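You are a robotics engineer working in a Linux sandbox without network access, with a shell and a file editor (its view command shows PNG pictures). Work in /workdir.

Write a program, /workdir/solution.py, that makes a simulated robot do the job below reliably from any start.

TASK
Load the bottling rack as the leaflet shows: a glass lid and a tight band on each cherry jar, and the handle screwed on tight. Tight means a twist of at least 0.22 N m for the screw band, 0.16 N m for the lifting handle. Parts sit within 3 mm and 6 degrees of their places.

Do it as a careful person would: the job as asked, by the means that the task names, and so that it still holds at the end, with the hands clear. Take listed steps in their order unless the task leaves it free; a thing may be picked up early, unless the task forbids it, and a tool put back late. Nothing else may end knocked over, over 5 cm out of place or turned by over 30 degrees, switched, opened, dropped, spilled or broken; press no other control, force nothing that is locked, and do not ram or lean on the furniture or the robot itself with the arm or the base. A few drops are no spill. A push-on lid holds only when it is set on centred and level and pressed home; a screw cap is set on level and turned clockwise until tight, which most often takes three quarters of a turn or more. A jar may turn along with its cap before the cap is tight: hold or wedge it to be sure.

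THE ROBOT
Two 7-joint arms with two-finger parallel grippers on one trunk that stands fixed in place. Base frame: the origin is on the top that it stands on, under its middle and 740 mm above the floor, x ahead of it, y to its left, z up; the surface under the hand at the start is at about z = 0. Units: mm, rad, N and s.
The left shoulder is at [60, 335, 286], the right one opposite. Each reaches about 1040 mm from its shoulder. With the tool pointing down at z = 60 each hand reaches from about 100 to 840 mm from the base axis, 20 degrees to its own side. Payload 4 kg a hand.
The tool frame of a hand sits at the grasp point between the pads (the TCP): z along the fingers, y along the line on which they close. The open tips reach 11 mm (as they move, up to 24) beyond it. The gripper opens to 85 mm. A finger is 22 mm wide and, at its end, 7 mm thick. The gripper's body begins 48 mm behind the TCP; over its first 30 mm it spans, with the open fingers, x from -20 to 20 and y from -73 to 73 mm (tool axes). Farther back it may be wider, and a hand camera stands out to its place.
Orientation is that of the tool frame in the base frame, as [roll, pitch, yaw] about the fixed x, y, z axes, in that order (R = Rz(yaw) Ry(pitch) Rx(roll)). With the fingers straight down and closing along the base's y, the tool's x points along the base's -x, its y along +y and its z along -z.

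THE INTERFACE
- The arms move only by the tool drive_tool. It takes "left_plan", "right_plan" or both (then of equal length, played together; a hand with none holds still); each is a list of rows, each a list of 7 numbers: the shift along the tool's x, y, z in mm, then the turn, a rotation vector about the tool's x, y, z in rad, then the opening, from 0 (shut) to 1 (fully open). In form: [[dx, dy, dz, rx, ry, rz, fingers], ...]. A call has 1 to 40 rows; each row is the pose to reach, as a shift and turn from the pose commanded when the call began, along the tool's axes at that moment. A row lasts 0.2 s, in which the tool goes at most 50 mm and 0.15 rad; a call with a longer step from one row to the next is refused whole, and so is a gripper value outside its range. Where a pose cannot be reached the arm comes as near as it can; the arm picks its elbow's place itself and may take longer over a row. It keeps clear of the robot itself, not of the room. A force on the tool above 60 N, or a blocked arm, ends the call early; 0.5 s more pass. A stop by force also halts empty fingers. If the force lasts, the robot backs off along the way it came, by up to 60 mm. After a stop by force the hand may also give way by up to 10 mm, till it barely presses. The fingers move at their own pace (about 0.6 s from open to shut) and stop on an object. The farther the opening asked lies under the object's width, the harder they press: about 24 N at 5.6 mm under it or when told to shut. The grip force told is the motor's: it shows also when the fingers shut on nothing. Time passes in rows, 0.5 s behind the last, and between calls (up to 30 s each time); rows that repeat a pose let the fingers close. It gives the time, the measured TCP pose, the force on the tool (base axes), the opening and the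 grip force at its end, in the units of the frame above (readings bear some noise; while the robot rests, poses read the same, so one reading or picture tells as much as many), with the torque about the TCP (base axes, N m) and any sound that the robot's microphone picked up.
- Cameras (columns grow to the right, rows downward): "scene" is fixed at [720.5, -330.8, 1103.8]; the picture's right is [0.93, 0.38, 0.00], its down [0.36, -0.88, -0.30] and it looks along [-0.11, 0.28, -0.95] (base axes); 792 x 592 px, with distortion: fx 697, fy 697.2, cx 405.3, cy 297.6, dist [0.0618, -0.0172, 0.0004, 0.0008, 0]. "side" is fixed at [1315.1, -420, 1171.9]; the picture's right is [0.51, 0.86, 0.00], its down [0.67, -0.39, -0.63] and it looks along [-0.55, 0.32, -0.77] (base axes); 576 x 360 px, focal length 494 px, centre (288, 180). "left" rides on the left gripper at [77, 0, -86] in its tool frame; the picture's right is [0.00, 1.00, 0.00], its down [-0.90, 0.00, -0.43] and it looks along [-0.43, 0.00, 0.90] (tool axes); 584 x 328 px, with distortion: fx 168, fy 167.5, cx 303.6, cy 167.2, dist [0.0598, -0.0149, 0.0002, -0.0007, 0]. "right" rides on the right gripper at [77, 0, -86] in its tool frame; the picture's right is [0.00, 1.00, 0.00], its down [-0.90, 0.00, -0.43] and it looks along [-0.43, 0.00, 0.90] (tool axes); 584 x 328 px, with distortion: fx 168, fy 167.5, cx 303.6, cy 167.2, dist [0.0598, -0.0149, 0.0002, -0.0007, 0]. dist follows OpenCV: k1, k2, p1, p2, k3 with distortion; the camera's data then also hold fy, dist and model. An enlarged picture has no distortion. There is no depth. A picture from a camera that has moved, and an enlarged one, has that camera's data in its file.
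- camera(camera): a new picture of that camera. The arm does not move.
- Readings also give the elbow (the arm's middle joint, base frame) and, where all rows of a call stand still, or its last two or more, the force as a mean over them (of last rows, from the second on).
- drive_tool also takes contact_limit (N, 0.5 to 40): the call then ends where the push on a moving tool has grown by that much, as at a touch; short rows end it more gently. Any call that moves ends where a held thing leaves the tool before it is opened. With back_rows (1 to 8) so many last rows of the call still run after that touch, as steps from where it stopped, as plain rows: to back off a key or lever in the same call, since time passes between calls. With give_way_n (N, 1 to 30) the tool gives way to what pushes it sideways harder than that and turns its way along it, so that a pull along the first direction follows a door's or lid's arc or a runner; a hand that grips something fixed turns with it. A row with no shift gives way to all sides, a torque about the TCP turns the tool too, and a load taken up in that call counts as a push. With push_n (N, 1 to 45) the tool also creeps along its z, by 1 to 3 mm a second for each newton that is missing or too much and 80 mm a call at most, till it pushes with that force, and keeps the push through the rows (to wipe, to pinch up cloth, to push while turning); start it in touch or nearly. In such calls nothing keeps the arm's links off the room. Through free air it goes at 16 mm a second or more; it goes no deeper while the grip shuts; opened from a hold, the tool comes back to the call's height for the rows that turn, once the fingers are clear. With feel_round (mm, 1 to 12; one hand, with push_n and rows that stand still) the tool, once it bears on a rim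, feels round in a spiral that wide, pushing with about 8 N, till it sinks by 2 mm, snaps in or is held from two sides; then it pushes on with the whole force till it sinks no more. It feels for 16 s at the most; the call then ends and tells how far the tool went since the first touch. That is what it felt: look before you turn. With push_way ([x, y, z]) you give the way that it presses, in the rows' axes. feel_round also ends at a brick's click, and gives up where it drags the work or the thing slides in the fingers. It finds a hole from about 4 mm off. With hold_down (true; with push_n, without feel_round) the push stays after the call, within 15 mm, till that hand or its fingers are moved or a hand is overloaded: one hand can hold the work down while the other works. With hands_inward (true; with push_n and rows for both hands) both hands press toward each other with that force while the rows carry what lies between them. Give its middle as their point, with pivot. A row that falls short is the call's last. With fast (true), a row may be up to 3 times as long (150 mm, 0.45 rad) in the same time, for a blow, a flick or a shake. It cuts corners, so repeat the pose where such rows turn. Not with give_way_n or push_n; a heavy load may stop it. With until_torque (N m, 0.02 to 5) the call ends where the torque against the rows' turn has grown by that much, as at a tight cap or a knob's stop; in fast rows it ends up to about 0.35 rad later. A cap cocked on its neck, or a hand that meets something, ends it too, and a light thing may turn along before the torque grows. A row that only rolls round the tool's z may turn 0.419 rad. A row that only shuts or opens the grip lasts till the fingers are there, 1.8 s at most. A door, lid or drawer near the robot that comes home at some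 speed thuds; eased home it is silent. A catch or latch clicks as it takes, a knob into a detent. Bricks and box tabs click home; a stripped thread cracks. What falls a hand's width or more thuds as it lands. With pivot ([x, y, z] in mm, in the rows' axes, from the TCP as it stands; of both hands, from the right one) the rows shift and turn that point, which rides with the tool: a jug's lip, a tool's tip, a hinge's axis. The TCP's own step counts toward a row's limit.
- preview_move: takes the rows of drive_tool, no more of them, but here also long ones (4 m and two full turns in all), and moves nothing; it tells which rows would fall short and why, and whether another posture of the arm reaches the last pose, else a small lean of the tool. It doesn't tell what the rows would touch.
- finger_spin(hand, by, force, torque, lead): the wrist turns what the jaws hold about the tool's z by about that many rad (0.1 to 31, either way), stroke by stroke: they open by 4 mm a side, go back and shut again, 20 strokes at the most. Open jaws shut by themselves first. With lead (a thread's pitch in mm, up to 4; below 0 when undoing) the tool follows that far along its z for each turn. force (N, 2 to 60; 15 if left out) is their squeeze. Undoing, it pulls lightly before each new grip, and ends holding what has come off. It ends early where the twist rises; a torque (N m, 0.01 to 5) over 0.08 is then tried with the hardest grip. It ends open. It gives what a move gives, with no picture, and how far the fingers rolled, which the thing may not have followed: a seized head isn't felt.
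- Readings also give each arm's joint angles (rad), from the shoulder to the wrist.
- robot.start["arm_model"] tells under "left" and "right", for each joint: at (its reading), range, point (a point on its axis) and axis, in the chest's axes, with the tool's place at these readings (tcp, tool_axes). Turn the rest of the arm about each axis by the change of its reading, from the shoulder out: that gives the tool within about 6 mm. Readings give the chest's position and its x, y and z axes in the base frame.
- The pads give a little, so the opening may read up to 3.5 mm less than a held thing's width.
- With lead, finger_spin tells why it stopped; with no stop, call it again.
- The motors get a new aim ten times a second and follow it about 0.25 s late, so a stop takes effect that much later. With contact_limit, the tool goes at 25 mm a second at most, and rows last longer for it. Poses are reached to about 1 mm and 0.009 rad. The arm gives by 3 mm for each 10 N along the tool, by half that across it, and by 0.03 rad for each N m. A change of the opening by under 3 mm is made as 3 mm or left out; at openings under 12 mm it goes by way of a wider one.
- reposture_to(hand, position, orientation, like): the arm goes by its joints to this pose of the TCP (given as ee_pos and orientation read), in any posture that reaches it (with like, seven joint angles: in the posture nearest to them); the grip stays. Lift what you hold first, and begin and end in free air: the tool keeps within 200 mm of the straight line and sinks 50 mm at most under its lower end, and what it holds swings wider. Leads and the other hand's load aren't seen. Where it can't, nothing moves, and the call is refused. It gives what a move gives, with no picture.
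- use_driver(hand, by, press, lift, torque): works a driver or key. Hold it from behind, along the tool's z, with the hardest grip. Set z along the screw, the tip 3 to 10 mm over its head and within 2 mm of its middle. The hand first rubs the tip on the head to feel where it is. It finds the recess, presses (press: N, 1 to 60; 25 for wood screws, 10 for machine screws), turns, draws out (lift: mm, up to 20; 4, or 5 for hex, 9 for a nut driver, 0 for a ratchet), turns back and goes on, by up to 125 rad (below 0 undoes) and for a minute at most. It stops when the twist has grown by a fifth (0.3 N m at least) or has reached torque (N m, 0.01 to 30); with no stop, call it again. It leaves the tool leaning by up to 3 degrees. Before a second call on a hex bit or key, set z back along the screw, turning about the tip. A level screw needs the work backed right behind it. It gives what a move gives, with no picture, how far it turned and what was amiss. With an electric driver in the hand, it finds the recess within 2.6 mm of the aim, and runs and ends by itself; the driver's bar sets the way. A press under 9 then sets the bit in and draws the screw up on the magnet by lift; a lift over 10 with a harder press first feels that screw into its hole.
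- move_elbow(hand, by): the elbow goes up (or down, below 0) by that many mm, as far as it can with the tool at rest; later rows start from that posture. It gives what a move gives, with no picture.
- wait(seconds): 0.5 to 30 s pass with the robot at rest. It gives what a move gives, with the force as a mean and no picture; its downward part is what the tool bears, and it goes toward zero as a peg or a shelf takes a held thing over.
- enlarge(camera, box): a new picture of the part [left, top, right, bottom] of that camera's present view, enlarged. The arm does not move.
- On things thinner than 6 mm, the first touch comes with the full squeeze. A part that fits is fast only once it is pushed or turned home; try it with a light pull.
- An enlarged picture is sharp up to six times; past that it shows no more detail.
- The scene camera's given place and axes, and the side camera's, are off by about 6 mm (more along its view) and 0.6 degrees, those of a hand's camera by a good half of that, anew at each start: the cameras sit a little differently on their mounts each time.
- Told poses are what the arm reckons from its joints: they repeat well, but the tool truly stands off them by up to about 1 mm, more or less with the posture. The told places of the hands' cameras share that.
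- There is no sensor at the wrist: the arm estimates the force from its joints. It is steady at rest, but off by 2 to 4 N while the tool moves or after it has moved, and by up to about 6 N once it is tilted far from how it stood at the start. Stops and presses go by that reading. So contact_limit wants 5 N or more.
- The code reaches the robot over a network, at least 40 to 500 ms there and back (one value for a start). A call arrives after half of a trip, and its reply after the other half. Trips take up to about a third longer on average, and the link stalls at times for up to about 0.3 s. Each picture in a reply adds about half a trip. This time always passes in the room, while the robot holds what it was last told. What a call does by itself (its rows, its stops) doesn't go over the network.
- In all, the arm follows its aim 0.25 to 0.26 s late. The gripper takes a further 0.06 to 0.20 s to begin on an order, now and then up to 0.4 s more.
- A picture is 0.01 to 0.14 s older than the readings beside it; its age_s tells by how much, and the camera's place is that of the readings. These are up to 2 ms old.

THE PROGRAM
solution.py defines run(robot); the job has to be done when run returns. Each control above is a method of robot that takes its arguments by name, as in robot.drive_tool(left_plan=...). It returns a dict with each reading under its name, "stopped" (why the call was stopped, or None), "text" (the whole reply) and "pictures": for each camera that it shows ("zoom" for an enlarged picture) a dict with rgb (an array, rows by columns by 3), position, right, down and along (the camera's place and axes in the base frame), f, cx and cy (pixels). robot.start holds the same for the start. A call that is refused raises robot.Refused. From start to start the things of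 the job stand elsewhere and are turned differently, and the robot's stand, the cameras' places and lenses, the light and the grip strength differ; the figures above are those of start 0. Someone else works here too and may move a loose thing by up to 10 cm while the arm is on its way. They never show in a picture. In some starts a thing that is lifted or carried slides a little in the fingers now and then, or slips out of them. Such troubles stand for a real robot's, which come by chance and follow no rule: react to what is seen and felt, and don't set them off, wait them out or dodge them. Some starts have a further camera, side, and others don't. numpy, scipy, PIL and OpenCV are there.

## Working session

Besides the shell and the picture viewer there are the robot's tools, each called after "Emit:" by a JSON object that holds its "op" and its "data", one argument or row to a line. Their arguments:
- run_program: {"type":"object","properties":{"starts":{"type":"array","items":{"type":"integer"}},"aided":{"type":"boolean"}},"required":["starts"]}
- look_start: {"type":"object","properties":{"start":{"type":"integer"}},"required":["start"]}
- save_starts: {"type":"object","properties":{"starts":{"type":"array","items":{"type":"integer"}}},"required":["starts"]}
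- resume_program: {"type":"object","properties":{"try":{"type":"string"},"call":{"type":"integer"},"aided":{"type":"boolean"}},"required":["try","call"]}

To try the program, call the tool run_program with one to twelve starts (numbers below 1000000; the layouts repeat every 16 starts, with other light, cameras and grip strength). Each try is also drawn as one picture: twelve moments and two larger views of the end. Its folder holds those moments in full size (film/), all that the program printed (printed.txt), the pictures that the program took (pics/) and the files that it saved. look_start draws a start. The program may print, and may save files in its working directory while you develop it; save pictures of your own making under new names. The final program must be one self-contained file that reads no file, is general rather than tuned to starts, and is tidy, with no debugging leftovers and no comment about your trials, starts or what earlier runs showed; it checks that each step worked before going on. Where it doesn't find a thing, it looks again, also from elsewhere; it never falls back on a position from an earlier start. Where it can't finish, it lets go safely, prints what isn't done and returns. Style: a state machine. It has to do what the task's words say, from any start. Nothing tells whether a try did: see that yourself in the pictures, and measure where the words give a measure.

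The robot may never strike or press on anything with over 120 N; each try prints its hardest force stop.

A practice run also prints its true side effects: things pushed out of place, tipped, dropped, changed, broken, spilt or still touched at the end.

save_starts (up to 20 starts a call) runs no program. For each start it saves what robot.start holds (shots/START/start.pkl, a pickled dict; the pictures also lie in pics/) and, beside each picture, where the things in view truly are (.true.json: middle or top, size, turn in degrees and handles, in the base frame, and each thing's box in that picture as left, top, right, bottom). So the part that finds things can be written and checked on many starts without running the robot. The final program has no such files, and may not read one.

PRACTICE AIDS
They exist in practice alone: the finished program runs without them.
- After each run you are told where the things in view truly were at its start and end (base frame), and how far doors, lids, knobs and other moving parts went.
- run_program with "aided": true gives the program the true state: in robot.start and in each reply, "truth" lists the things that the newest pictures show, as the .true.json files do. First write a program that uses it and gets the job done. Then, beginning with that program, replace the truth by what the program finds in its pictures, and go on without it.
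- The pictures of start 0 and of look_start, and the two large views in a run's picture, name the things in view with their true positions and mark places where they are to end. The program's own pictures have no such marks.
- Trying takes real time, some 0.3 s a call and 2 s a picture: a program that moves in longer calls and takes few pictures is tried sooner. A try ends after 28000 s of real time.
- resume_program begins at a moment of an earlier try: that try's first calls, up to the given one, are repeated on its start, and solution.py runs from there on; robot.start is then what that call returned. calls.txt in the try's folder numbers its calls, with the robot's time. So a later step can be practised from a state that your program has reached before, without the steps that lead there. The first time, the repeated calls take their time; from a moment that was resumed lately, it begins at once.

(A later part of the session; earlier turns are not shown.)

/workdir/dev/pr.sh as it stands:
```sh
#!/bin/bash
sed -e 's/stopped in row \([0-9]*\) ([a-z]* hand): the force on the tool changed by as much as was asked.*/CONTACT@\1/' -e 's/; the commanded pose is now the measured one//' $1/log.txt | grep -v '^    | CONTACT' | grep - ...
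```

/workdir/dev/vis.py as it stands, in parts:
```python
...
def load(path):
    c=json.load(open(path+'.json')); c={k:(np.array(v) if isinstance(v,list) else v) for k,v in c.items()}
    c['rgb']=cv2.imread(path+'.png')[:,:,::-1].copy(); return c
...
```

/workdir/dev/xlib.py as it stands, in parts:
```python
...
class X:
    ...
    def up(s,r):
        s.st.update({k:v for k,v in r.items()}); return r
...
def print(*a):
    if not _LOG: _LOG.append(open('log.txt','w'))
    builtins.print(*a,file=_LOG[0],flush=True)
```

View /tmp/m.png

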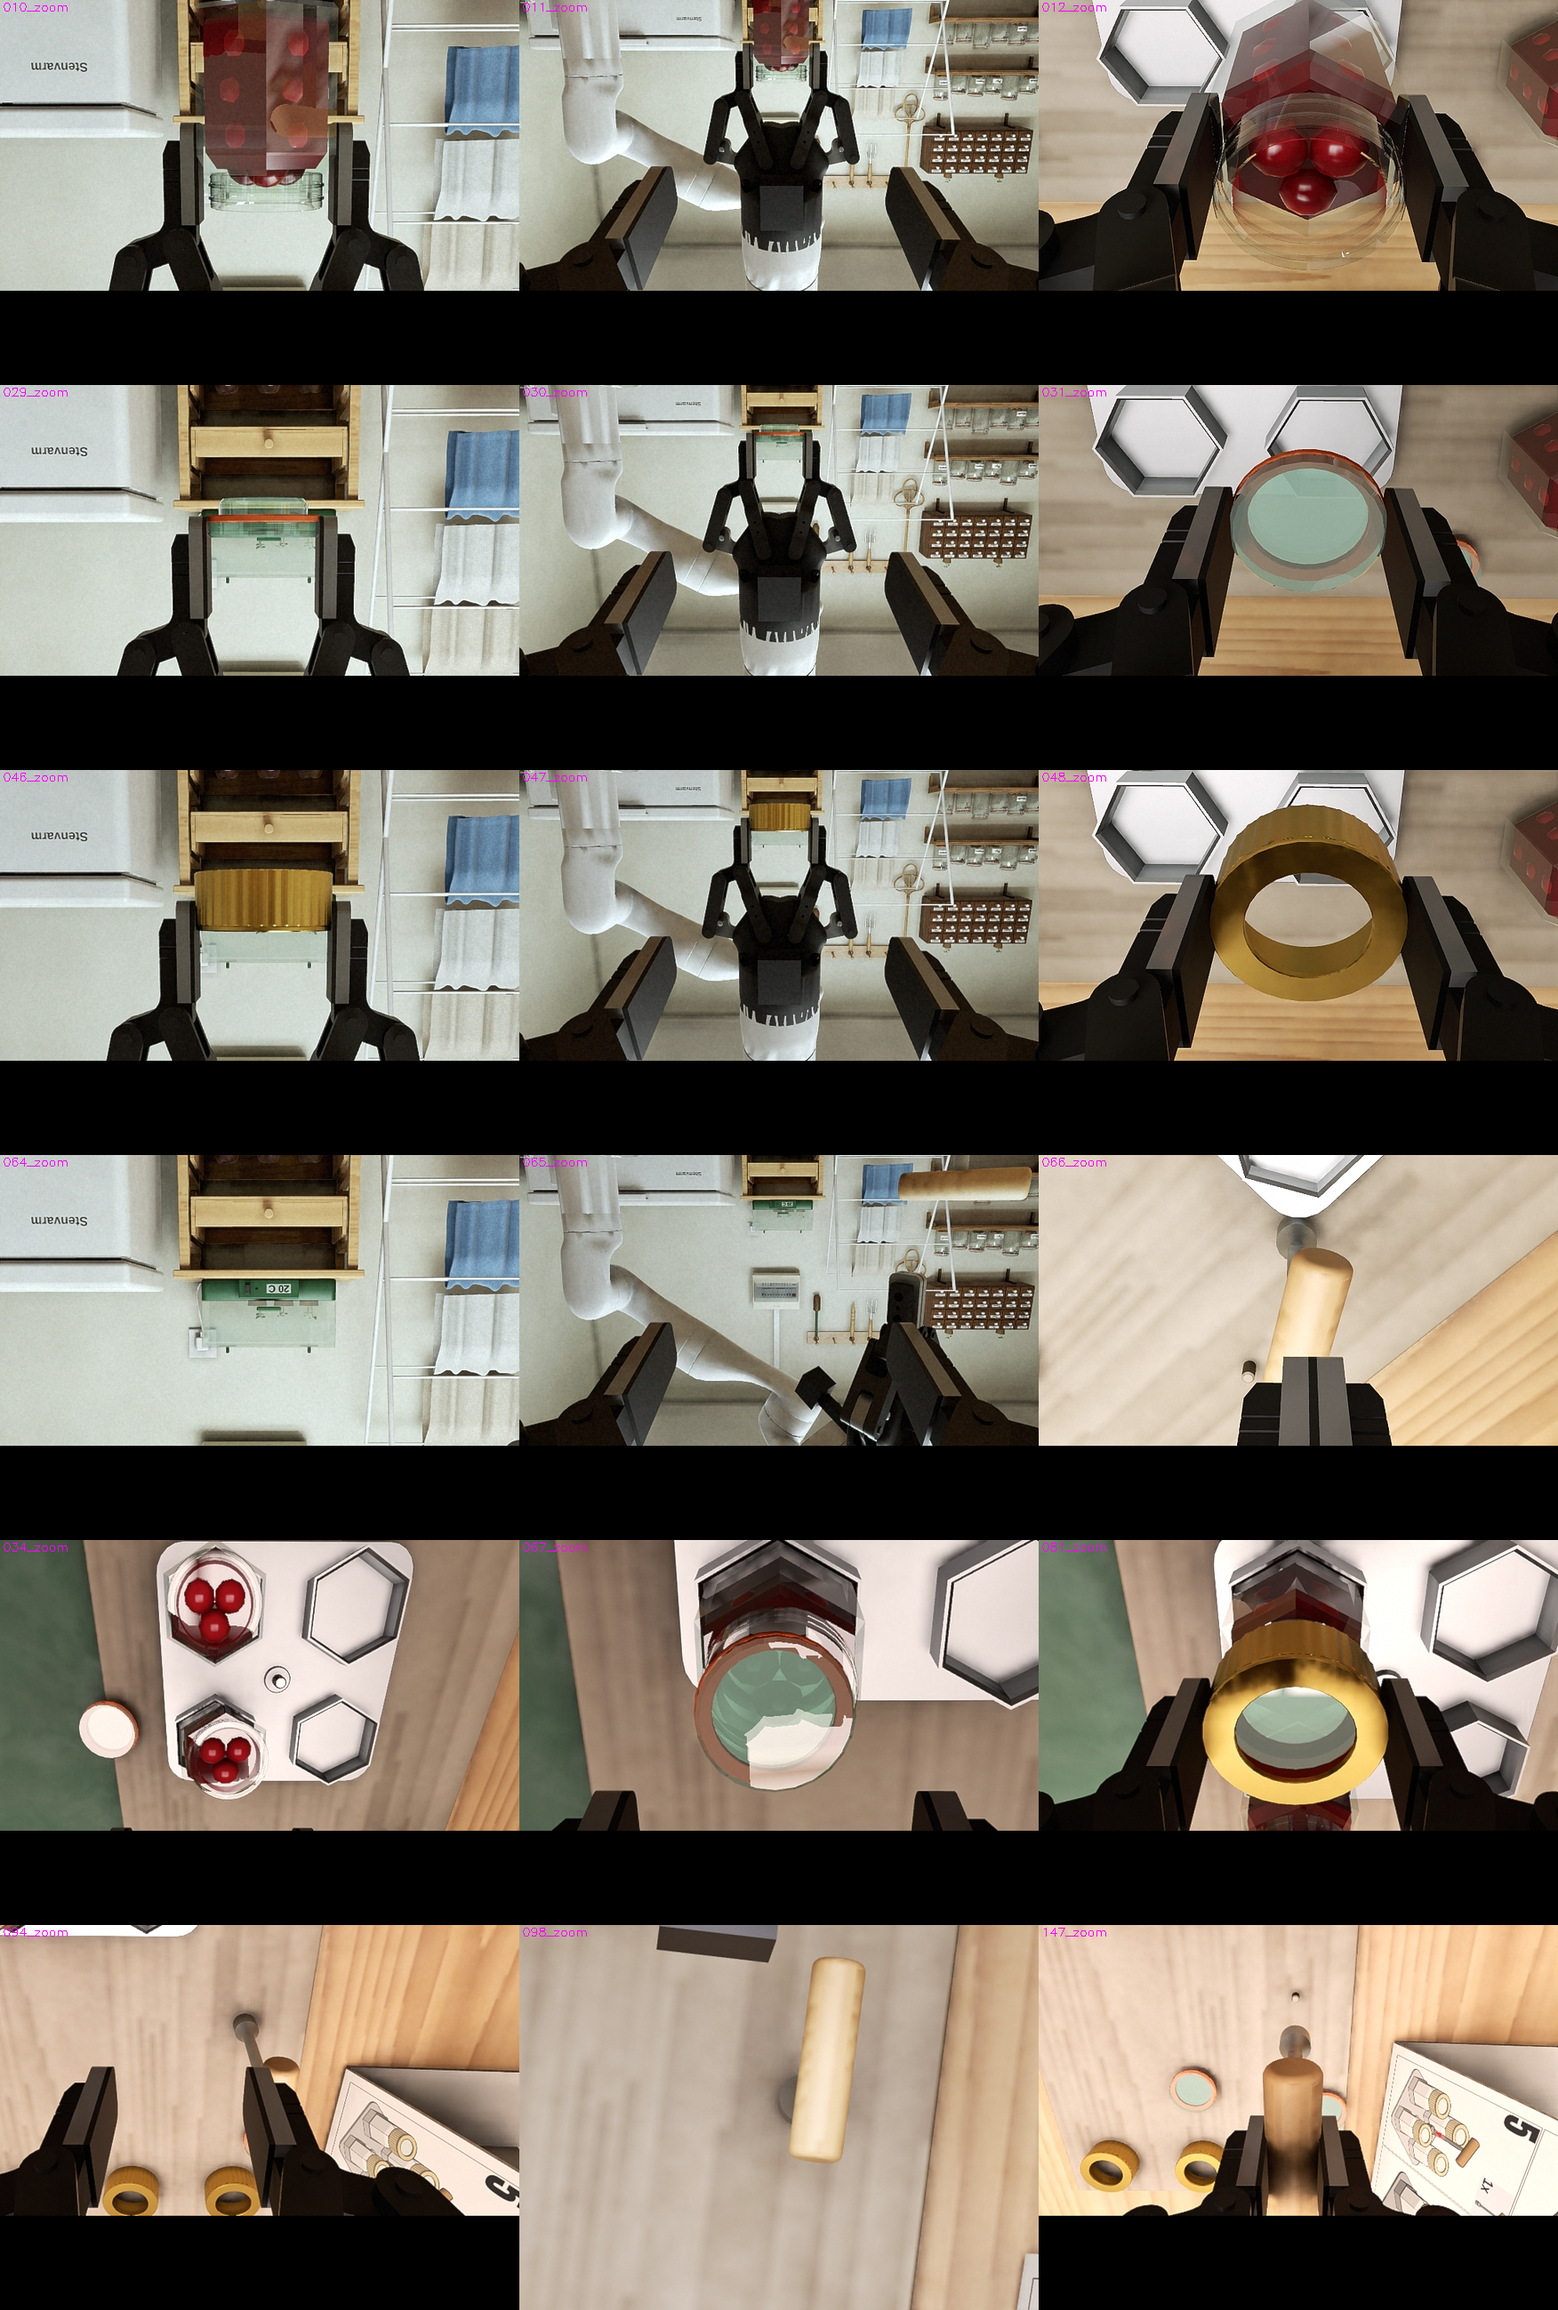

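```bash
cd /workdir; dev/pr.sh runs/009_start42 200 | grep -E "band|handle|>" | sed -e 's/rack \[[^|]*|//' -e 's/F \[.*\] j7/j7/' | cut -c1-130 | head -60; grep -h -A2 "^spin" runs/00[568]*/log.txt runs/00[568]*/printed.txt 2>/dev/null | grep -E "\||spin" | sed -e 's/ t [0-9.]* right \[.*\] T/ T/' | cut -c1-330 | head -14
```

```text
    band [386.0, -87.0, 96.0] yaw 20.0 tilt 0  tool -159.9 z 112.9 Tz 0.02 j7 2.231 t 115.8
    band [386.0, -88.0, 92.0] yaw 21.0 tilt 1  tool -160.1 z 108.4 Tz 0.04 j7 -2.388 t 123.5
    band [387.0, -87.0, 91.0] yaw 22.0 tilt 0  tool -160.2 z 107.2 Tz 0.02 j7 1.897 t 133.6
    band [387.0, -88.0, 91.0] yaw -12.0 tilt 0  tool 165.7 z 106.6 Tz -0.1 j7 1.386 t 136.2
    band [387.0, -88.0, 90.0] yaw -47.0 tilt 1  tool 131.2 z 106.2 Tz 0.04 j7 0.876 t 138.8
    band [387.0, -88.0, 90.0] yaw -81.0 tilt 1  tool 96.9 z 105.6 Tz 0.03 j7 0.379 t 141.5
    band [387.0, -88.0, 90.0] yaw -89.0 tilt 1  tool 89.4 z 105.6 Tz -0.08 j7 0.279 t 143.7
    band [387.0, -88.0, 90.0] yaw -96.0 tilt 1  tool 81.9 z 105.5 Tz 0.0 j7 0.176 t 145.9
    band [387.0, -88.0, 90.0] yaw -103.0 tilt 1  tool 74.5 z 105.4 Tz 0.06 j7 0.075 t 148.2
    band [387.0, -88.0, 90.0] yaw -111.0 tilt 1  tool 66.9 z 105.4 Tz 0.0 j7 -0.026 t 150.3
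    band [386.0, -88.0, 90.0] yaw -118.0 tilt 1  tool 59.5 z 105.3 Tz 0.03 j7 -0.145 t 152.6
    band [386.0, -88.0, 89.0] yaw -126.0 tilt 1  tool 52.1 z 105.2 Tz 0.07 j7 -0.246 t 154.8
    band [386.0, -88.0, 89.0] yaw -133.0 tilt 1  tool 44.6 z 105.2 Tz 0.04 j7 -0.351 t 157.0
    band [386.0, -88.0, 89.0] yaw -141.0 tilt 1  tool 37.1 z 105.1 Tz -0.04 j7 -0.447 t 159.2
    band [386.0, -88.0, 89.0] yaw -148.0 tilt 1  tool 30.0 z 105.2 Tz 0.07 j7 -0.541 t 161.4
    band [386.0, -88.0, 89.0] yaw -156.0 tilt 1  tool 22.4 z 105.1 Tz 0.08 j7 -0.644 t 163.7
    band [386.0, -88.0, 89.0] yaw -163.0 tilt 1  tool 15.0 z 105.0 Tz -0.05 j7 -0.745 t 165.9
    band [387.0, -87.0, 89.0] yaw -168.0 tilt 1  tool 8.2 z 104.6 Tz 0.35 j7 -0.836 t 168.1
    band [387.0, -87.0, 89.0] yaw -168.0 tilt 0  tool 0.8 z 104.6 Tz 0.39 j7 -0.941 t 170.3
    band [387.0, -87.0, 89.0] yaw -170.0 tilt 0  tool -6.2 z 104.7 Tz 0.54 j7 -1.052 t 172.5
    band [387.0, -87.0, 89.0] yaw -170.0 tilt 0  tool -14.4 z 104.6 Tz 0.4 j7 -1.164 t 174.8
    band [387.0, -87.0, 89.0] yaw -170.0 tilt 0  tool -22.0 z 104.9 Tz 0.17 j7 -1.267 t 177.1
    band [387.0, -87.0, 89.0] yaw -171.0 tilt 0  tool -28.5 z 104.4 Tz 0.63 j7 -1.356 t 179.3
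    band [387.0, -87.0, 88.0] yaw -170.0 tilt 0  tool -29.9 z 104.2 Tz -0.05 j7 -1.372 t 181.9
    handle [430.0, -44.0, 87.0] yaw -1.0 tilt 0  tool 179.3 z 149.3 Tz 0.28 j7 1.607 t 205.4
    handle [430.0, -44.0, 86.0] yaw 0.0 tilt 0  tool 179.5 z 148.1 Tz -0.18 j7 -2.812 t 212.3
    handle [430.0, -44.0, 85.0] yaw -1.0 tilt 0  tool 179.3 z 147.1 Tz -0.04 j7 -2.808 t 228.8
    handle [430.0, -44.0, 83.0] yaw -1.0 tilt 0  tool 179.3 z 145.6 Tz -0.2 j7 -2.812 t 245.0
    handle [430.0, -44.0, 83.0] yaw -91.0 tilt 0  tool 89.3 z 145.2 Tz 0.07 j7 0.326 t 260.1
    handle [430.0, -44.0, 83.0] yaw 179.0 tilt 0  tool -0.6 z 145.0 Tz -0.04 j7 -0.979 t 265.3
    handle [430.0, -44.0, 82.0] yaw 89.0 tilt 0  tool 89.5 z 145.1 Tz 0.02 j7 0.199 t 280.4
    handle [430.0, -44.0, 82.0] yaw 0.0 tilt 0  tool -0.3 z 144.8 Tz 0.22 j7 -1.14 t 285.6
    handle [430.0, -44.0, 82.0] yaw 0.0 tilt 0  tool 179.4 z 144.6 Tz 0.36 j7 1.553 t 295.0
    handle [430.0, -44.0, 82.0] yaw 0.0 tilt 0  tool 176.2 z 144.6 Tz 0.92 j7 1.503 t 297.2
    handle [430.0, -44.0, 82.0] yaw 0.0 tilt 0  tool 172.3 z 144.5 Tz 1.0 j7 1.433 t 299.4
    handle [430.0, -44.0, 82.0] yaw 0.0 tilt 0  tool 168.5 z 144.4 Tz 1.03 j7 1.372 t 301.6
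    handle [430.0, -44.0, 82.0] yaw 0.0 tilt 0  tool 164.6 z 144.2 Tz 1.1 j7 1.311 t 303.9
    handle [430.0, -44.0, 82.0] yaw 0.0 tilt 0  tool 161.0 z 144.3 Tz 1.21 j7 1.257 t 306.1
    handle [429.0, -44.0, 82.0] yaw -3.0 tilt 0  tool 156.4 z 144.2 Tz 0.86 j7 1.183 t 309.0
    handle [429.0, -44.0, 82.0] yaw -8.0 tilt 0  tool 152.0 z 144.3 Tz 0.49 j7 1.117 t 311.4
    handle [429.0, -45.0, 82.0] yaw -11.0 tilt 0  tool 148.6 z 144.4 Tz 0.9 j7 1.056 t 313.7
    handle [429.0, -44.0, 82.0] yaw -12.0 tilt 0  tool 146.8 z 144.5 Tz 0.04 j7 1.026 t 317.3
spin {'by': 3, 'force': 15, 'torque': 0.3, 'lead': 3} T [-0.04, -0.25, 0.36] w 64.3 g 0.1 stop None
    | fingers rolled: 3.002
    | strokes: 2
spin {'by': 9, 'force': 25, 'torque': 0.3, 'lead': 3} T [0.04, -0.08, 0.2] w 64.8 g 0.1 stop the twist at the wrist rose to the torque asked for
    | fingers rolled: 6.58
    | strokes: 5
spin {'by': 6, 'force': 15, 'torque': 0.22, 'lead': 1.25} T [-0.01, -0.21, 0.21] w 0.0 g 31.9 stop the jaws are shut, and hold nothing
    | fingers rolled: 0.0
    | strokes: 0
spin {'by': 30, 'force': 15, 'torque': 0.22, 'lead': 1.25} T [-0.02, -0.22, 0.2] w 0.0 g 32.4 stop the jaws are shut, and hold nothing
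    | fingers rolled: 0.0
    | strokes: 0
```

```bash
mkdir -p /workdir/src && cd /workdir/src && cat > a_base.py <<'E'
"""Loads the bottling rack: four jars, a glass lid and a tight band on each, then the handle.

Lengths are in mm and angles in rad. A pose is a 4 x 4 matrix in the base frame. The frame of
a thing sits in the middle of its foot, with z up along its axis.
"""
import itertools
from collections import Counter
from dataclasses import dataclass, field
from enum import Enum, auto
from functools import lru_cache

import cv2
import numpy as np
from numpy.linalg import inv, norm
from scipy.spatial.transform import Rotation


class Setback(Exception):
    """A step did not go as planned."""


# ------------------------------------------------------------------------------- poses

TAU = 2 * np.pi
UP = np.array([0.0, 0.0, 1.0])
FLIP = np.diag([1.0, -1.0, -1.0, 1.0])


def shift(x=0.0, y=0.0, z=0.0):
    pose = np.eye(4)
    pose[:3, 3] = x, y, z
    return pose


def turn(x=0.0, y=0.0, z=0.0):
    """The pose of a rotation vector."""
    pose = np.eye(4)
    pose[:3, :3] = cv2.Rodrigues(np.array([x, y, z], float))[0]
    return pose


def rotation_vector(pose):
    return cv2.Rodrigues(np.ascontiguousarray(pose[:3, :3]))[0].ravel()


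def carried(pose, points):
    """Points of the pose's frame, in the outer frame."""
    return np.asarray(points, float) @ pose[:3, :3].T + pose[:3, 3]


def wrapped(angle, period=TAU):
    return (angle + period / 2) % period - period / 2


def lean(pose):
    """The rotation vector that tips the vertical into the line of the pose's z axis."""
    x, y, z = pose[:3, 2] * (1 if pose[2, 2] >= 0 else -1)
    side = np.hypot(x, y)
    return np.array([-y, x, 0.0]) * (np.arctan2(side, z) / side if side > 1e-9 else 1.0)


def tilt(pose):
    """The angle between the pose's z axis and the outer frame's."""
    return np.arccos(np.clip(pose[2, 2], -1, 1))


def heading(pose):
    """The compass direction of the pose's x axis, with its lean taken out."""
    x, y, _ = turn(*-lean(pose))[:3, :3] @ pose[:3, 0]
    return np.arctan2(y, x)


def upright(position, angle=0.0):
    return shift(*position) @ turn(z=angle)


def apart(a, b):
    """The level distance of two poses."""
    return norm(a[:2, 3] - b[:2, 3])


def ring(radius, z, count=16, start=0.0):
    angles = start + np.arange(count) * TAU / count
    return np.c_[radius * np.cos(angles), radius * np.sin(angles), np.full(count, float(z))]


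def corners(x, y, z):
    return np.array(list(itertools.product(x, y, z)), float)


# ------------------------------------------------------------------------------- things

@dataclass(frozen=True)
class Kind:
    name: str
    radius: float      # of the footprint
    height: float
    width: float       # between the pads
    tip: float         # height of the finger tips over its foot in a grasp
    sides: int         # the number of headings from which it is grasped
    entry: float = 0   # height of its foot over the rack's foot where it first meets its seat,
    seat: float = 0    # where it is set on,
    home: float = 0    # and where it ends
    pitch: float = 0   # of its thread


JAR = Kind("jar", 29, 72, 50, 37, 6, entry=24, seat=7, home=7)
LID = Kind("lid", 21.5, 14, 43, 5.5, 12, entry=79, seat=73, home=73)
BAND = Kind("band", 26, 21, 52, 6, 12, entry=87, seat=76, home=68, pitch=5.0)
HANDLE = Kind("handle", 34, 120, 18, 98, 2, entry=24, seat=17, home=12, pitch=1.25)
RACK = Kind("rack", 106, 24, 8, 13.5, 2)
BOARD = Kind("board", 398, 10, 0, 0, 2)
LEAFLET = Kind("leaflet", 231, 265, 0, 0, 2)

LAYERS = (JAR, LID, BAND)
POCKETS = ((44, 44), (-44, 44), (-44, -44), (44, -44))
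STUD = len(POCKETS)
PLACES = POCKETS + ((0, 0),)
BOARD_HALF = np.array([370.0, 145.0])
LEAFLET_HALF = np.array([210.0, 96.5])


@dataclass(eq=False)
class Thing:
    kind: Kind
    pose: np.ndarray

    def solids(self):
        """Convex point sets that enclose the thing."""
        return [carried(self.pose, points) for points in outline(self.kind)]


@lru_cache(None)
def outline(kind):
    if kind is HANDLE:
        return [corners((-34, 34), (-9, 9), (102, 120)), np.r_[ring(9, 0), ring(9, 102)]]
    if kind is BOARD:
        return [corners(*np.outer(BOARD_HALF, (-1, 1)), (0, kind.height))]
    if kind is LEAFLET:
        length, depth = LEAFLET_HALF + 8
        return [corners((-length, length), np.array([-1, 1]) * (depth * (1 - share) + 8),
                        (0, kind.height * (share + 0.1))) for share in np.arange(0, 1, 0.1)]
    if kind is RACK:
        parts = [corners((-80, 80), (-80, 80), (0, 7)), ring(9, 12), ring(4, 24)]
        for x, y in POCKETS:
            rims = np.stack([ring(29.5, 23, 6), ring(33.5, 23, 6)], 1) + (x, y, 0)
            parts += [np.r_[rims[k - 1], rims[k]] for k in range(6)]
        return parts
    count = 6 if kind is JAR else 16
    return [np.r_[ring(kind.radius, 0, count), ring(kind.radius, kind.height, count)]]


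@dataclass
class World:
    """What is believed to be where."""
    board: Thing = None
    leaflet: Thing = None
    rack: Thing = None
    loose: list = field(default_factory=list)
    stacks: list = field(default_factory=lambda: [[] for _ in PLACES])

    def seat(self, place, height):
        return self.rack.pose @ shift(*PLACES[place], height)

    def fitted(self):
        """The things that are on the rack, where they belong."""
        return [Thing(kind, self.seat(place, kind.home))
                for place, stack in enumerate(self.stacks) for kind in stack]

    def things(self):
        fixed = [thing for thing in (self.board, self.leaflet, self.rack) if thing]
        return fixed + self.loose + (self.fitted() if self.rack else [])

    def inside_board(self, point):
        """How far a point lies inside the board's edge; below 0 outside."""
        beyond = np.abs(carried(inv(self.board.pose), point)[:2]) - BOARD_HALF
        return -beyond.max() if beyond.max() < 0 else -norm(np.maximum(beyond, 0))

    def ground(self, point):
        return BOARD.height if self.inside_board(point) > 0 else 0.0

    def next_step(self):
        """The kind of part that the leaflet asks for next, and the places that lack it."""
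        for layer, kind in enumerate(LAYERS):
            places = [place for place in range(STUD) if len(self.stacks[place]) == layer]
            if places:
                return kind, places
        return (None, []) if self.stacks[STUD] else (HANDLE, [STUD])

E
cat > c_motion.py <<'E'

# ------------------------------------------------------------------------------- free space

FULL_OPENING = 85.0


def finger_reach(width):
    """How far the finger tips stand out beyond the TCP at an opening."""
    return np.sqrt(57.15 ** 2 - (width / 2 - 5.7) ** 2) - 32.75


def hand_boxes(width):
    """The hand as boxes (x range, y range, z range) in the tool frame."""
    half, tip = width / 2, finger_reach(width)
    span = max(67, half + 32.5)
    fingers = [((-11, 11), (half, half + 7.5), (tip - 38, tip)),
               ((-11, 11), (half, half + 13.5), (tip - 42, tip - 7)),
               ((-14, 14), (half, half + 29), (tip - 60, tip - 40))]
    return fingers + [(x, (-y[1], -y[0]), z) for x, y, z in fingers] + [
        ((-20, 20), (-span, span), (-95, -40)), ((-45, 45), (-45, 45), (-350, -85)),
        ((-56, -30), (-18, 18), (-123, -80)), ((62, 100), (-14, 14), (-120, -80)),
        ((38, 82), (-46, 46), (-190, -130))]


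@lru_cache(None)
def hand_cloud(width):
    """Points on the hand's surface in the tool frame, densest at the finger tips."""
    clouds = []
    for box in hand_boxes(width):
        spacing = 5 if box[2][1] > 0 else 12 if box[2][0] > -130 else 30
        points = corners(*(np.linspace(a, b, int((b - a) / spacing) + 2) for a, b in box))
        clouds.append(points[(points[:, :, None] == np.array(box)).any(axis=(1, 2))])
    return np.concatenate(clouds)


def thing_cloud(kind):
    """Points on the outside of a thing, in its frame."""
    points = np.concatenate(outline(kind))
    if kind is RACK:
        edge = np.linspace(-80, 80, 17)
        points = np.r_[corners(edge, (-80, 80), (0,)), corners((-80, 80), edge, (0,))]
    return np.r_[points, ring(min(kind.radius, kind.width / 2), 0)]


class Terrain:
    """The height of whatever stands at each place of the table."""
    CELL = 2.0
    ORIGIN = np.array([-250.0, -850.0])
    SHAPE = (700, 850)
    TRUNK = ((0, 0, 55), (60, 330, 55), (60, -330, 55))

    def __init__(self, things):
        grid = np.zeros(self.SHAPE, np.float32)
        solids = [solid for thing in things for solid in thing.solids()]
        solids += [ring(radius, 330) + (x, y, 0) for x, y, radius in self.TRUNK]
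        for solid in sorted(solids, key=lambda points: points[:, 2].max()):
            cells = np.rint((solid[:, :2] - self.ORIGIN) / self.CELL).astype(np.int32)
            cv2.fillConvexPoly(grid, cv2.convexHull(cells[:, ::-1].copy()), solid[:, 2].max())
        self.grids = {0: grid}

    def gap(self, points, margin):
        """The least height of points (..., n, 3) over all that stands within the margin."""
        if margin not in self.grids:
            size = 2 * int(margin / self.CELL) + 1
            disc = cv2.getStructuringElement(cv2.MORPH_ELLIPSE, (size, size))
            self.grids[margin] = cv2.dilate(self.grids[0], disc)
        cells = np.rint((points[..., :2] - self.ORIGIN) / self.CELL).astype(int)
        cells = np.clip(cells, 0, np.array(self.SHAPE) - 1)
        return (points[..., 2] - self.grids[margin][cells[..., 0], cells[..., 1]]).min(axis=-1)

    def crowding(self, cloud, poses):
        """A cost for how close the cloud comes to the things; infinite where it meets one."""
        points = np.concatenate([carried(pose, cloud) for pose in poses])
        for margin, cost in ((14, 0.0), (8, 0.5), (4, 2.0), (0, 5.0)):
            if self.gap(points, margin) > 1:
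                return cost
        return np.inf

    def route(self, cloud, start, goal, roll, gap, step):
        """Tool poses from start to goal that pass over or round the things, low down."""
        a, b = start[:3, 3], goal[:3, 3]
        length = apart(start, goal)
        leans = lean(start), lean(goal)
        count = int(max(length / step, (abs(roll) + norm(leans[1] - leans[0])) / 0.13)) + 2
        shares = np.linspace(0, 1, 2 * count + 1)
        turns = np.array([turn(*(leans[0] + share * (leans[1] - leans[0])))
                          @ turn(z=heading(start) + share * roll) @ FLIP for share in shares])
        clouds = cloud @ turns[:, :3, :3].transpose(0, 2, 1)
        aside = np.cross(UP, b - a) / max(length, 1)
        ways = []
        for bow in (0, -40, 40, -80, 80, -140, 140):
            if abs(bow) > 0.6 * length:
                continue
            points = a + np.outer(shares, b - a) + np.outer(bow * np.sin(np.pi * shares), aside)
            points[:, 2] = min(a[2], b[2])
            points[:, 2] += np.maximum(gap - self.gap(clouds + points[:, None], 14), 0)
            points[[0, -1], 2] = np.maximum(points[[0, -1], 2], (a[2], b[2]))
            run = np.r_[0, np.cumsum(norm(np.diff(points[:, :2], axis=0), axis=1))]
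            away = np.maximum(np.abs(run - run[:, None]) - 15, 0)
            z = (points[:, 2] - away).max(axis=1)
            points[:, 2] = np.minimum(np.maximum.accumulate(z),
                                      np.maximum.accumulate(z[::-1])[::-1])
            strides = norm(np.diff(np.r_[[a], points, [b]], axis=0), axis=1)
            heights = np.r_[points[:, 2], b[2]] - min(a[2], b[2])
            ways.append((strides @ (1 + heights / 40), points))
        turns[:, :3, 3] = min(ways, key=lambda way: way[0])[1]
        return [turns[0], *turns[::2], goal]


def in_steps(start, path, step, swing=0.14):
    """The path with poses put in between, so that no stride is longer than asked."""
    poses = []
    for a, b in zip([start, *path], path):
        stride, spin = b[:3, 3] - a[:3, 3], rotation_vector(inv(a) @ b)
        count = int(max(norm(stride) / step, norm(spin) / swing)) + 1
        poses += [shift(*stride * k / count) @ a @ turn(*spin * k / count)
                  for k in range(1, count + 1)]
    return poses


def row(move, opening):
    return [float(value) for value in (*move[:3, 3], *rotation_vector(move), opening)]


# ------------------------------------------------------------------------------- arms

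class Link:
    """Calls the robot and keeps its newest readings."""

    def __init__(self, robot):
        self.robot = robot
        self.readings = dict(robot.start)

    def call(self, name, **arguments):
        try:
            reply = getattr(self.robot, name)(**arguments)
        except self.robot.Refused as refusal:
            raise Setback(f"{name} was refused: {refusal}") from refusal
        self.readings.update(reply)
        return reply


class Arm:
    """One arm with its hand: its kinematics and its basic moves."""
    REST = np.array([-1.35, 0.42, -1.2, 1.55, 0.4, 1.45, 0.0])
    WRIST = 309.5

    def __init__(self, link, side):
        self.link, self.side = link, side
        start = link.robot.start
        model = {key: np.array(value) for key, value in start["arm_model"][side].items()}
        self.chest = shift(*start["chest position"])
        self.chest[:3, :3] = np.array(start["chest axes"]).T
        self.tool = shift(*model["tcp"])
        self.tool[:3, :3] = model["tool_axes"].T
        self.zero, self.limits = model["at"], model["range"]
        self.axes, self.pivots = model["axis"], model["point"]
        self.cross = np.array([np.cross(np.eye(3), axis) for axis in self.axes])
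        self.shoulder = carried(self.chest, self.pivots[1])
        self.roll_sign = np.sign(self.axes[6] @ self.tool[:3, 2])
        self.rest = self.forward(self.REST)[0]
        self.opening = min(self.width / FULL_OPENING, 1.0)

    def reading(self, name):
        return np.array(self.link.readings[f"{self.side}_{name}"], float)

    @property
    def pose(self):
        pose = shift(*self.reading("ee_pos"))
        pose[:3, :3] = Rotation.from_euler("xyz", self.reading("orientation")).as_matrix()
        return pose

    @property
    def joints(self):
        return self.reading("joint angles")

    @property
    def width(self):
        return float(self.reading("grip_width"))

    @property
    def twist(self):
        """The torque against a clockwise turn of the tool, in N m."""
        return -self.reading("ft_torque") @ self.pose[:3, 2]

    @property
    def resting(self):
        return np.abs(self.joints - self.REST).max() < 0.25

    def forward(self, joints):
        """The tool's pose, and each joint's axis and pivot."""
        angles = (joints - self.zero)[:, None, None]
        links = np.tile(np.eye(4), (7, 1, 1))
        links[:, :3, :3] += np.sin(angles) * self.cross
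        links[:, :3, :3] += (1 - np.cos(angles)) * (self.cross @ self.cross)
        links[:, :3, 3] = self.pivots - np.einsum("kij,kj->ki", links[:, :3, :3], self.pivots)
        frames = np.array(list(itertools.accumulate([self.chest, *links], np.matmul))[1:])
        axes = np.einsum("kij,kj->ki", frames[:, :3, :3], self.axes)
        pivots = np.einsum("kij,kj->ki", frames[:, :3, :3], self.pivots) + frames[:, :3, 3]
        return frames[-1] @ self.tool, axes, pivots

    def follow(self, joints, path):
        """The joint angles after a path, or None if it leads to a limit or a bad posture."""
        for goal in in_steps(self.forward(joints)[0], path, 50):
            before = joints
            for _ in range(8):
                pose, axes, pivots = self.forward(joints)
                error = np.r_[(goal[:3, 3] - pose[:3, 3]) / 1000,
                              0.3 * rotation_vector(goal[:3, :3] @ pose[:3, :3].T)]
                if norm(error) < 1e-3:
                    break
                slope = np.r_[np.cross(axes, pose[:3, 3] - pivots).T / 1000, 0.3 * axes.T]
                joints = joints + slope.T @ np.linalg.solve(
                    slope @ slope.T + 1e-4 * np.eye(6), error)
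            else:
                return None
            room = np.minimum(joints - self.limits[:, 0], self.limits[:, 1] - joints)
            if (room.min() < 0.1 or joints[1] < 0.05 or pivots[3, 2] < 280
                    or np.abs(joints - before).max() > 0.6):
                return None
        return joints

    def strain(self, *poses):
        """A cost for poses near the ends of the arm's reach; infinite beyond them."""
        spans = [norm(carried(pose, (0, 0, -self.WRIST)) - self.shoulder) for pose in poses]
        if max(spans) > 718 or min(spans) < 275:
            return np.inf
        return (max(0, max(spans) - 660) / 40) ** 2 + (max(0, 400 - min(spans)) / 60) ** 2

    def roll_between(self, joints, start, goal):
        """The change of heading from start to goal that keeps the last joint in its range."""
        bearings = [np.arctan2(*(pose[:2, 3] - self.shoulder[:2])[::-1]) for pose in (start, goal)]
        swing = wrapped(bearings[1] - bearings[0])
        wound = -self.roll_sign * joints[6]
        return wrapped(wound + heading(goal) - heading(start) - swing) - wound + swing

    def can_follow(self, path):
        """Whether the robot itself finds the whole path in reach."""
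        poses = in_steps(self.pose, path, 60, 0.4)
        picks = np.unique(np.linspace(0, len(poses) - 1, 40).round().astype(int))
        rows = [row(inv(self.pose) @ poses[k], self.opening) for k in picks]
        reply = self.link.call("preview_move", **{f"{self.side}_plan": rows})
        return "fall short" not in reply["text"]

    def drive(self, rows, **options):
        """Play rows; gives the reason if they were stopped."""
        return self.link.call("drive_tool", **{f"{self.side}_plan": rows}, **options)["stopped"]

    def move(self, path, step=45, opening=None):
        """Go along a path through free air."""
        if opening is not None:
            self.opening = min(opening / FULL_OPENING, 1.0)
        poses = in_steps(self.pose, path, step) + [path[-1]]
        while poses:
            rows = [row(inv(self.pose) @ pose, self.opening) for pose in poses[:40]]
            rows = list(itertools.takewhile(lambda r: norm(r[3:6]) < 2.95, rows))
            stopped = self.drive(rows)
            if stopped:
                raise Setback(f"the {self.side} arm was stopped: {stopped}")
            if norm(self.pose[:3, 3] - poses[len(rows) - 1][:3, 3]) > 10:
                raise Setback(f"the {self.side} arm fell short")
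            del poses[:len(rows)]

    def feel_to(self, goal, limit):
        """Go slowly toward a pose till a touch; gives the distance that is left."""
        poses = in_steps(self.pose, [goal], max(4, norm(goal[:3, 3] - self.pose[:3, 3]) / 35))
        stopped = self.drive([row(inv(self.pose) @ pose, self.opening) for pose in poses],
                             contact_limit=limit)
        if stopped and "as much as was asked" not in stopped:
            raise Setback(f"the {self.side} arm was stopped: {stopped}")
        return norm(goal[:3, 3] - self.pose[:3, 3])

    def grip(self, width):
        """Open the fingers to a width, or shut them."""
        self.opening = min(width / FULL_OPENING, 1.0)
        self.drive([row(np.eye(4), self.opening)] * 2)

    def roll(self, angle, lead=0.0, rate=0.4, **options):
        """Roll about the tool's z, clockwise for a tool that points down, following a thread.

        Gives the angle that the tool rolled and the reason if it was stopped."""
        count = int(abs(angle) / rate) + 1
        before, joint = self.pose, self.joints[6]
        stopped = self.drive([[0.0, 0.0, float(part * lead / TAU), 0.0, 0.0, float(part),
                               self.opening] for part in np.linspace(0, angle, count + 1)[1:]],
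                             **options)
        guess = (self.joints[6] - joint) * self.roll_sign * 1.2
        return guess + wrapped(heading(before) - heading(self.pose) - guess), stopped

    def room_to_roll(self, sense):
        """The angle that the tool can roll from here in the sense +1 or -1."""
        joints, pose, angle = self.joints, self.pose, 0.0
        while angle < TAU:
            joints = self.follow(joints, [pose @ turn(z=sense * (angle + 0.2))])
            if joints is None or abs(joints[6]) > 2.8 and joints[6] * sense * self.roll_sign > 0:
                break
            angle += 0.2
        return angle

    def reset_posture(self):
        """Go by the joints to the rest posture; only from high up."""
        angles = Rotation.from_matrix(self.rest[:3, :3]).as_euler("xyz")
        self.link.call("reposture_to", hand=self.side, position=self.rest[:3, 3].tolist(),
                       orientation=angles.tolist(), like=self.REST.tolist())

E
cd /workdir && cat > /tmp/t.py <<'E'
exec(open('/workdir/src/a_base.py').read()+open('/workdir/src/c_motion.py').read())
import pickle
np.set_printoptions(precision=2,suppress=True,linewidth=150)
class R: pass
r=R(); r.start=pickle.load(open('/workdir/shots/0/start.pkl','rb'))
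L=Link(r)
for s in ('left','right'):
    a=Arm(L,s); print(s,a.roll_sign,a.rest[:3,3],a.rest[:3,2],heading(a.rest), np.abs(a.forward(a.joints)[0]-a.pose).max())
    for P in ([260,470,370],[220,500,370]):
      P=np.array(P)*[1,1 if s=='left' else -1,1]
      for hd in (0,0.4,0.8):
        goal=upright(P,hd*(1 if s=='left' else -1))@FLIP
        roll=a.roll_between(a.joints,a.pose,goal)
        path=Terrain([]).route(hand_cloud(85),a.pose,goal,roll,30,45)
        q=a.follow(a.joints,path); print(P,hd,roll,len(path),q, None if q is None else a.forward(q)[2][3])
print(len(hand_cloud(60)))
E
python3 /tmp/t.py
```

```text
left 1.0 [394.65 529.79 324.83] [-0.01  0.01 -1.  ] 0.12780314830130737 0.4339190717992665
[260 470 370] 0 3.1421848998330346 29 None None
[260 470 370] 0.4 3.542184899833035 32 None None
[260 470 370] 0.8 3.9421848998330344 35 None None
[220 500 370] 0 3.1421848998330346 29 None None
[220 500 370] 0.4 3.542184899833035 32 None None
[220 500 370] 0.8 3.9421848998330344 35 None None
right -1.0 [ 395.   -529.4   324.76] [-0.01 -0.01 -1.  ] -0.12712173134135726 0.3602197568673091
[ 260 -470  370] 0 -3.1420004073465506 29 None None
[ 260 -470  370] 0.4 -3.5420004073465527 32 None None
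[ 260 -470  370] 0.8 -3.9420004073465513 35 None None
[ 220 -500  370] 0 -3.1420004073465506 29 None None
[ 220 -500  370] 0.4 -3.5420004073465527 32 None None
[ 220 -500  370] 0.8 -3.9420004073465513 35 None None
1330
```

```bash
cd /workdir && cat > /tmp/t.py <<'E'
src=open('/workdir/src/a_base.py').read()+open('/workdir/src/c_motion.py').read()
exec(src.replace('joints[1] < 0.05','False'))
import pickle
np.set_printoptions(precision=2,suppress=True,linewidth=150)
class R: pass
r=R(); r.start=pickle.load(open('/workdir/shots/0/start.pkl','rb'))
L=Link(r)
for s in ('left','right'):
    a=Arm(L,s)
    for P in ([300,500,360],):
      P=np.array(P)*[1,1 if s=='left' else -1,1]
      for hd in (0,):
        goal=upright(P,hd*(1 if s=='left' else -1))@FLIP
        roll=a.roll_between(a.joints,a.pose,goal)
        path=Terrain([]).route(hand_cloud(85),a.pose,goal,roll,30,45)
        q=a.joints
        for k,p in enumerate(path):
            q=a.follow(q,[p])
            if q is None: print('fail',p[:3,3]); break
            if k%3==0: print(p[:3,3],q,a.forward(q)[2][3])
E
python3 /tmp/t.py
```

```text
[438.3 140.7 312.2] [-0.06  0.37 -0.75  1.49  0.26  1.38  2.44] [207.47 346.21 679.62]
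[427.66 168.34 312.2 ] [-0.11  0.3  -0.71  1.56  0.2   1.35  2.29] [179.63 350.51 688.75]
[411.7 209.8 312.2] [-0.19  0.21 -0.63  1.65  0.13  1.32  2.07] [141.16 351.95 698.12]
[395.75 251.25 312.2 ] [-0.26  0.13 -0.55  1.73  0.07  1.3   1.87] [107.61 349.   703.46]
[379.79 292.71 312.2 ] [-0.33  0.06 -0.47  1.79  0.03  1.3   1.67] [ 80.43 343.36 705.87]
[363.83 334.17 312.2 ] [-0.4   0.01 -0.39  1.83  0.    1.3   1.46] [ 60.43 336.56 706.51]
[347.87 375.63 312.2 ] [-0.48 -0.02 -0.31  1.86 -0.01  1.3   1.26] [ 47.91 330.12 706.38]
[331.92 417.08 312.2 ] [-0.56 -0.04 -0.24  1.88 -0.01  1.3   1.05] [ 42.64 325.65 706.17]
[315.96 458.54 330.58] [-0.64 -0.05 -0.16  1.83 -0.01  1.36  0.85] [ 39.73 321.65 705.98]
[300. 500. 360.] [-0.72 -0.04 -0.09  1.73 -0.    1.45  0.63] [ 42.9  322.2  706.13]
[ 481.3 -252.5  285.9] [-0.55  0.58 -1.22  1.53  0.55  1.41  2.45] [ 246.11 -455.76  641.87]
[ 467.35 -271.54  285.9 ] [-0.62  0.51 -1.18  1.59  0.48  1.37  2.28] [ 218.15 -454.45  655.55]
[ 446.43 -300.1   285.9 ] [-0.72  0.41 -1.13  1.66  0.39  1.31  2.06] [ 177.82 -444.92  673.2 ]
[ 425.52 -328.65  285.9 ] [-0.81  0.32 -1.06  1.73  0.29  1.27  1.86] [ 141.06 -428.08  686.98]
[ 404.6  -357.21  285.9 ] [-0.9   0.23 -0.99  1.78  0.2   1.24  1.67] [ 110.42 -406.52  696.54]
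[ 383.68 -385.77  285.9 ] [-0.98  0.16 -0.91  1.83  0.13  1.22  1.48] [  87.39 -384.12  702.2 ]
[ 362.76 -414.33  285.9 ] [-1.04  0.1  -0.83  1.86  0.07  1.21  1.28] [  71.77 -364.54  704.99]
[ 341.84 -442.88  304.2 ] [-1.12  0.03 -0.75  1.85  0.02  1.27  1.09] [  58.15 -341.73  706.38]
[ 320.92 -471.44  339.6 ] [-1.19 -0.02 -0.67  1.77 -0.01  1.39  0.89] [  49.73 -321.65  706.33]
[ 300. -500.  360.] [-1.26 -0.04 -0.61  1.72 -0.02  1.45  0.66] [  48.5  -314.42  706.08]
```

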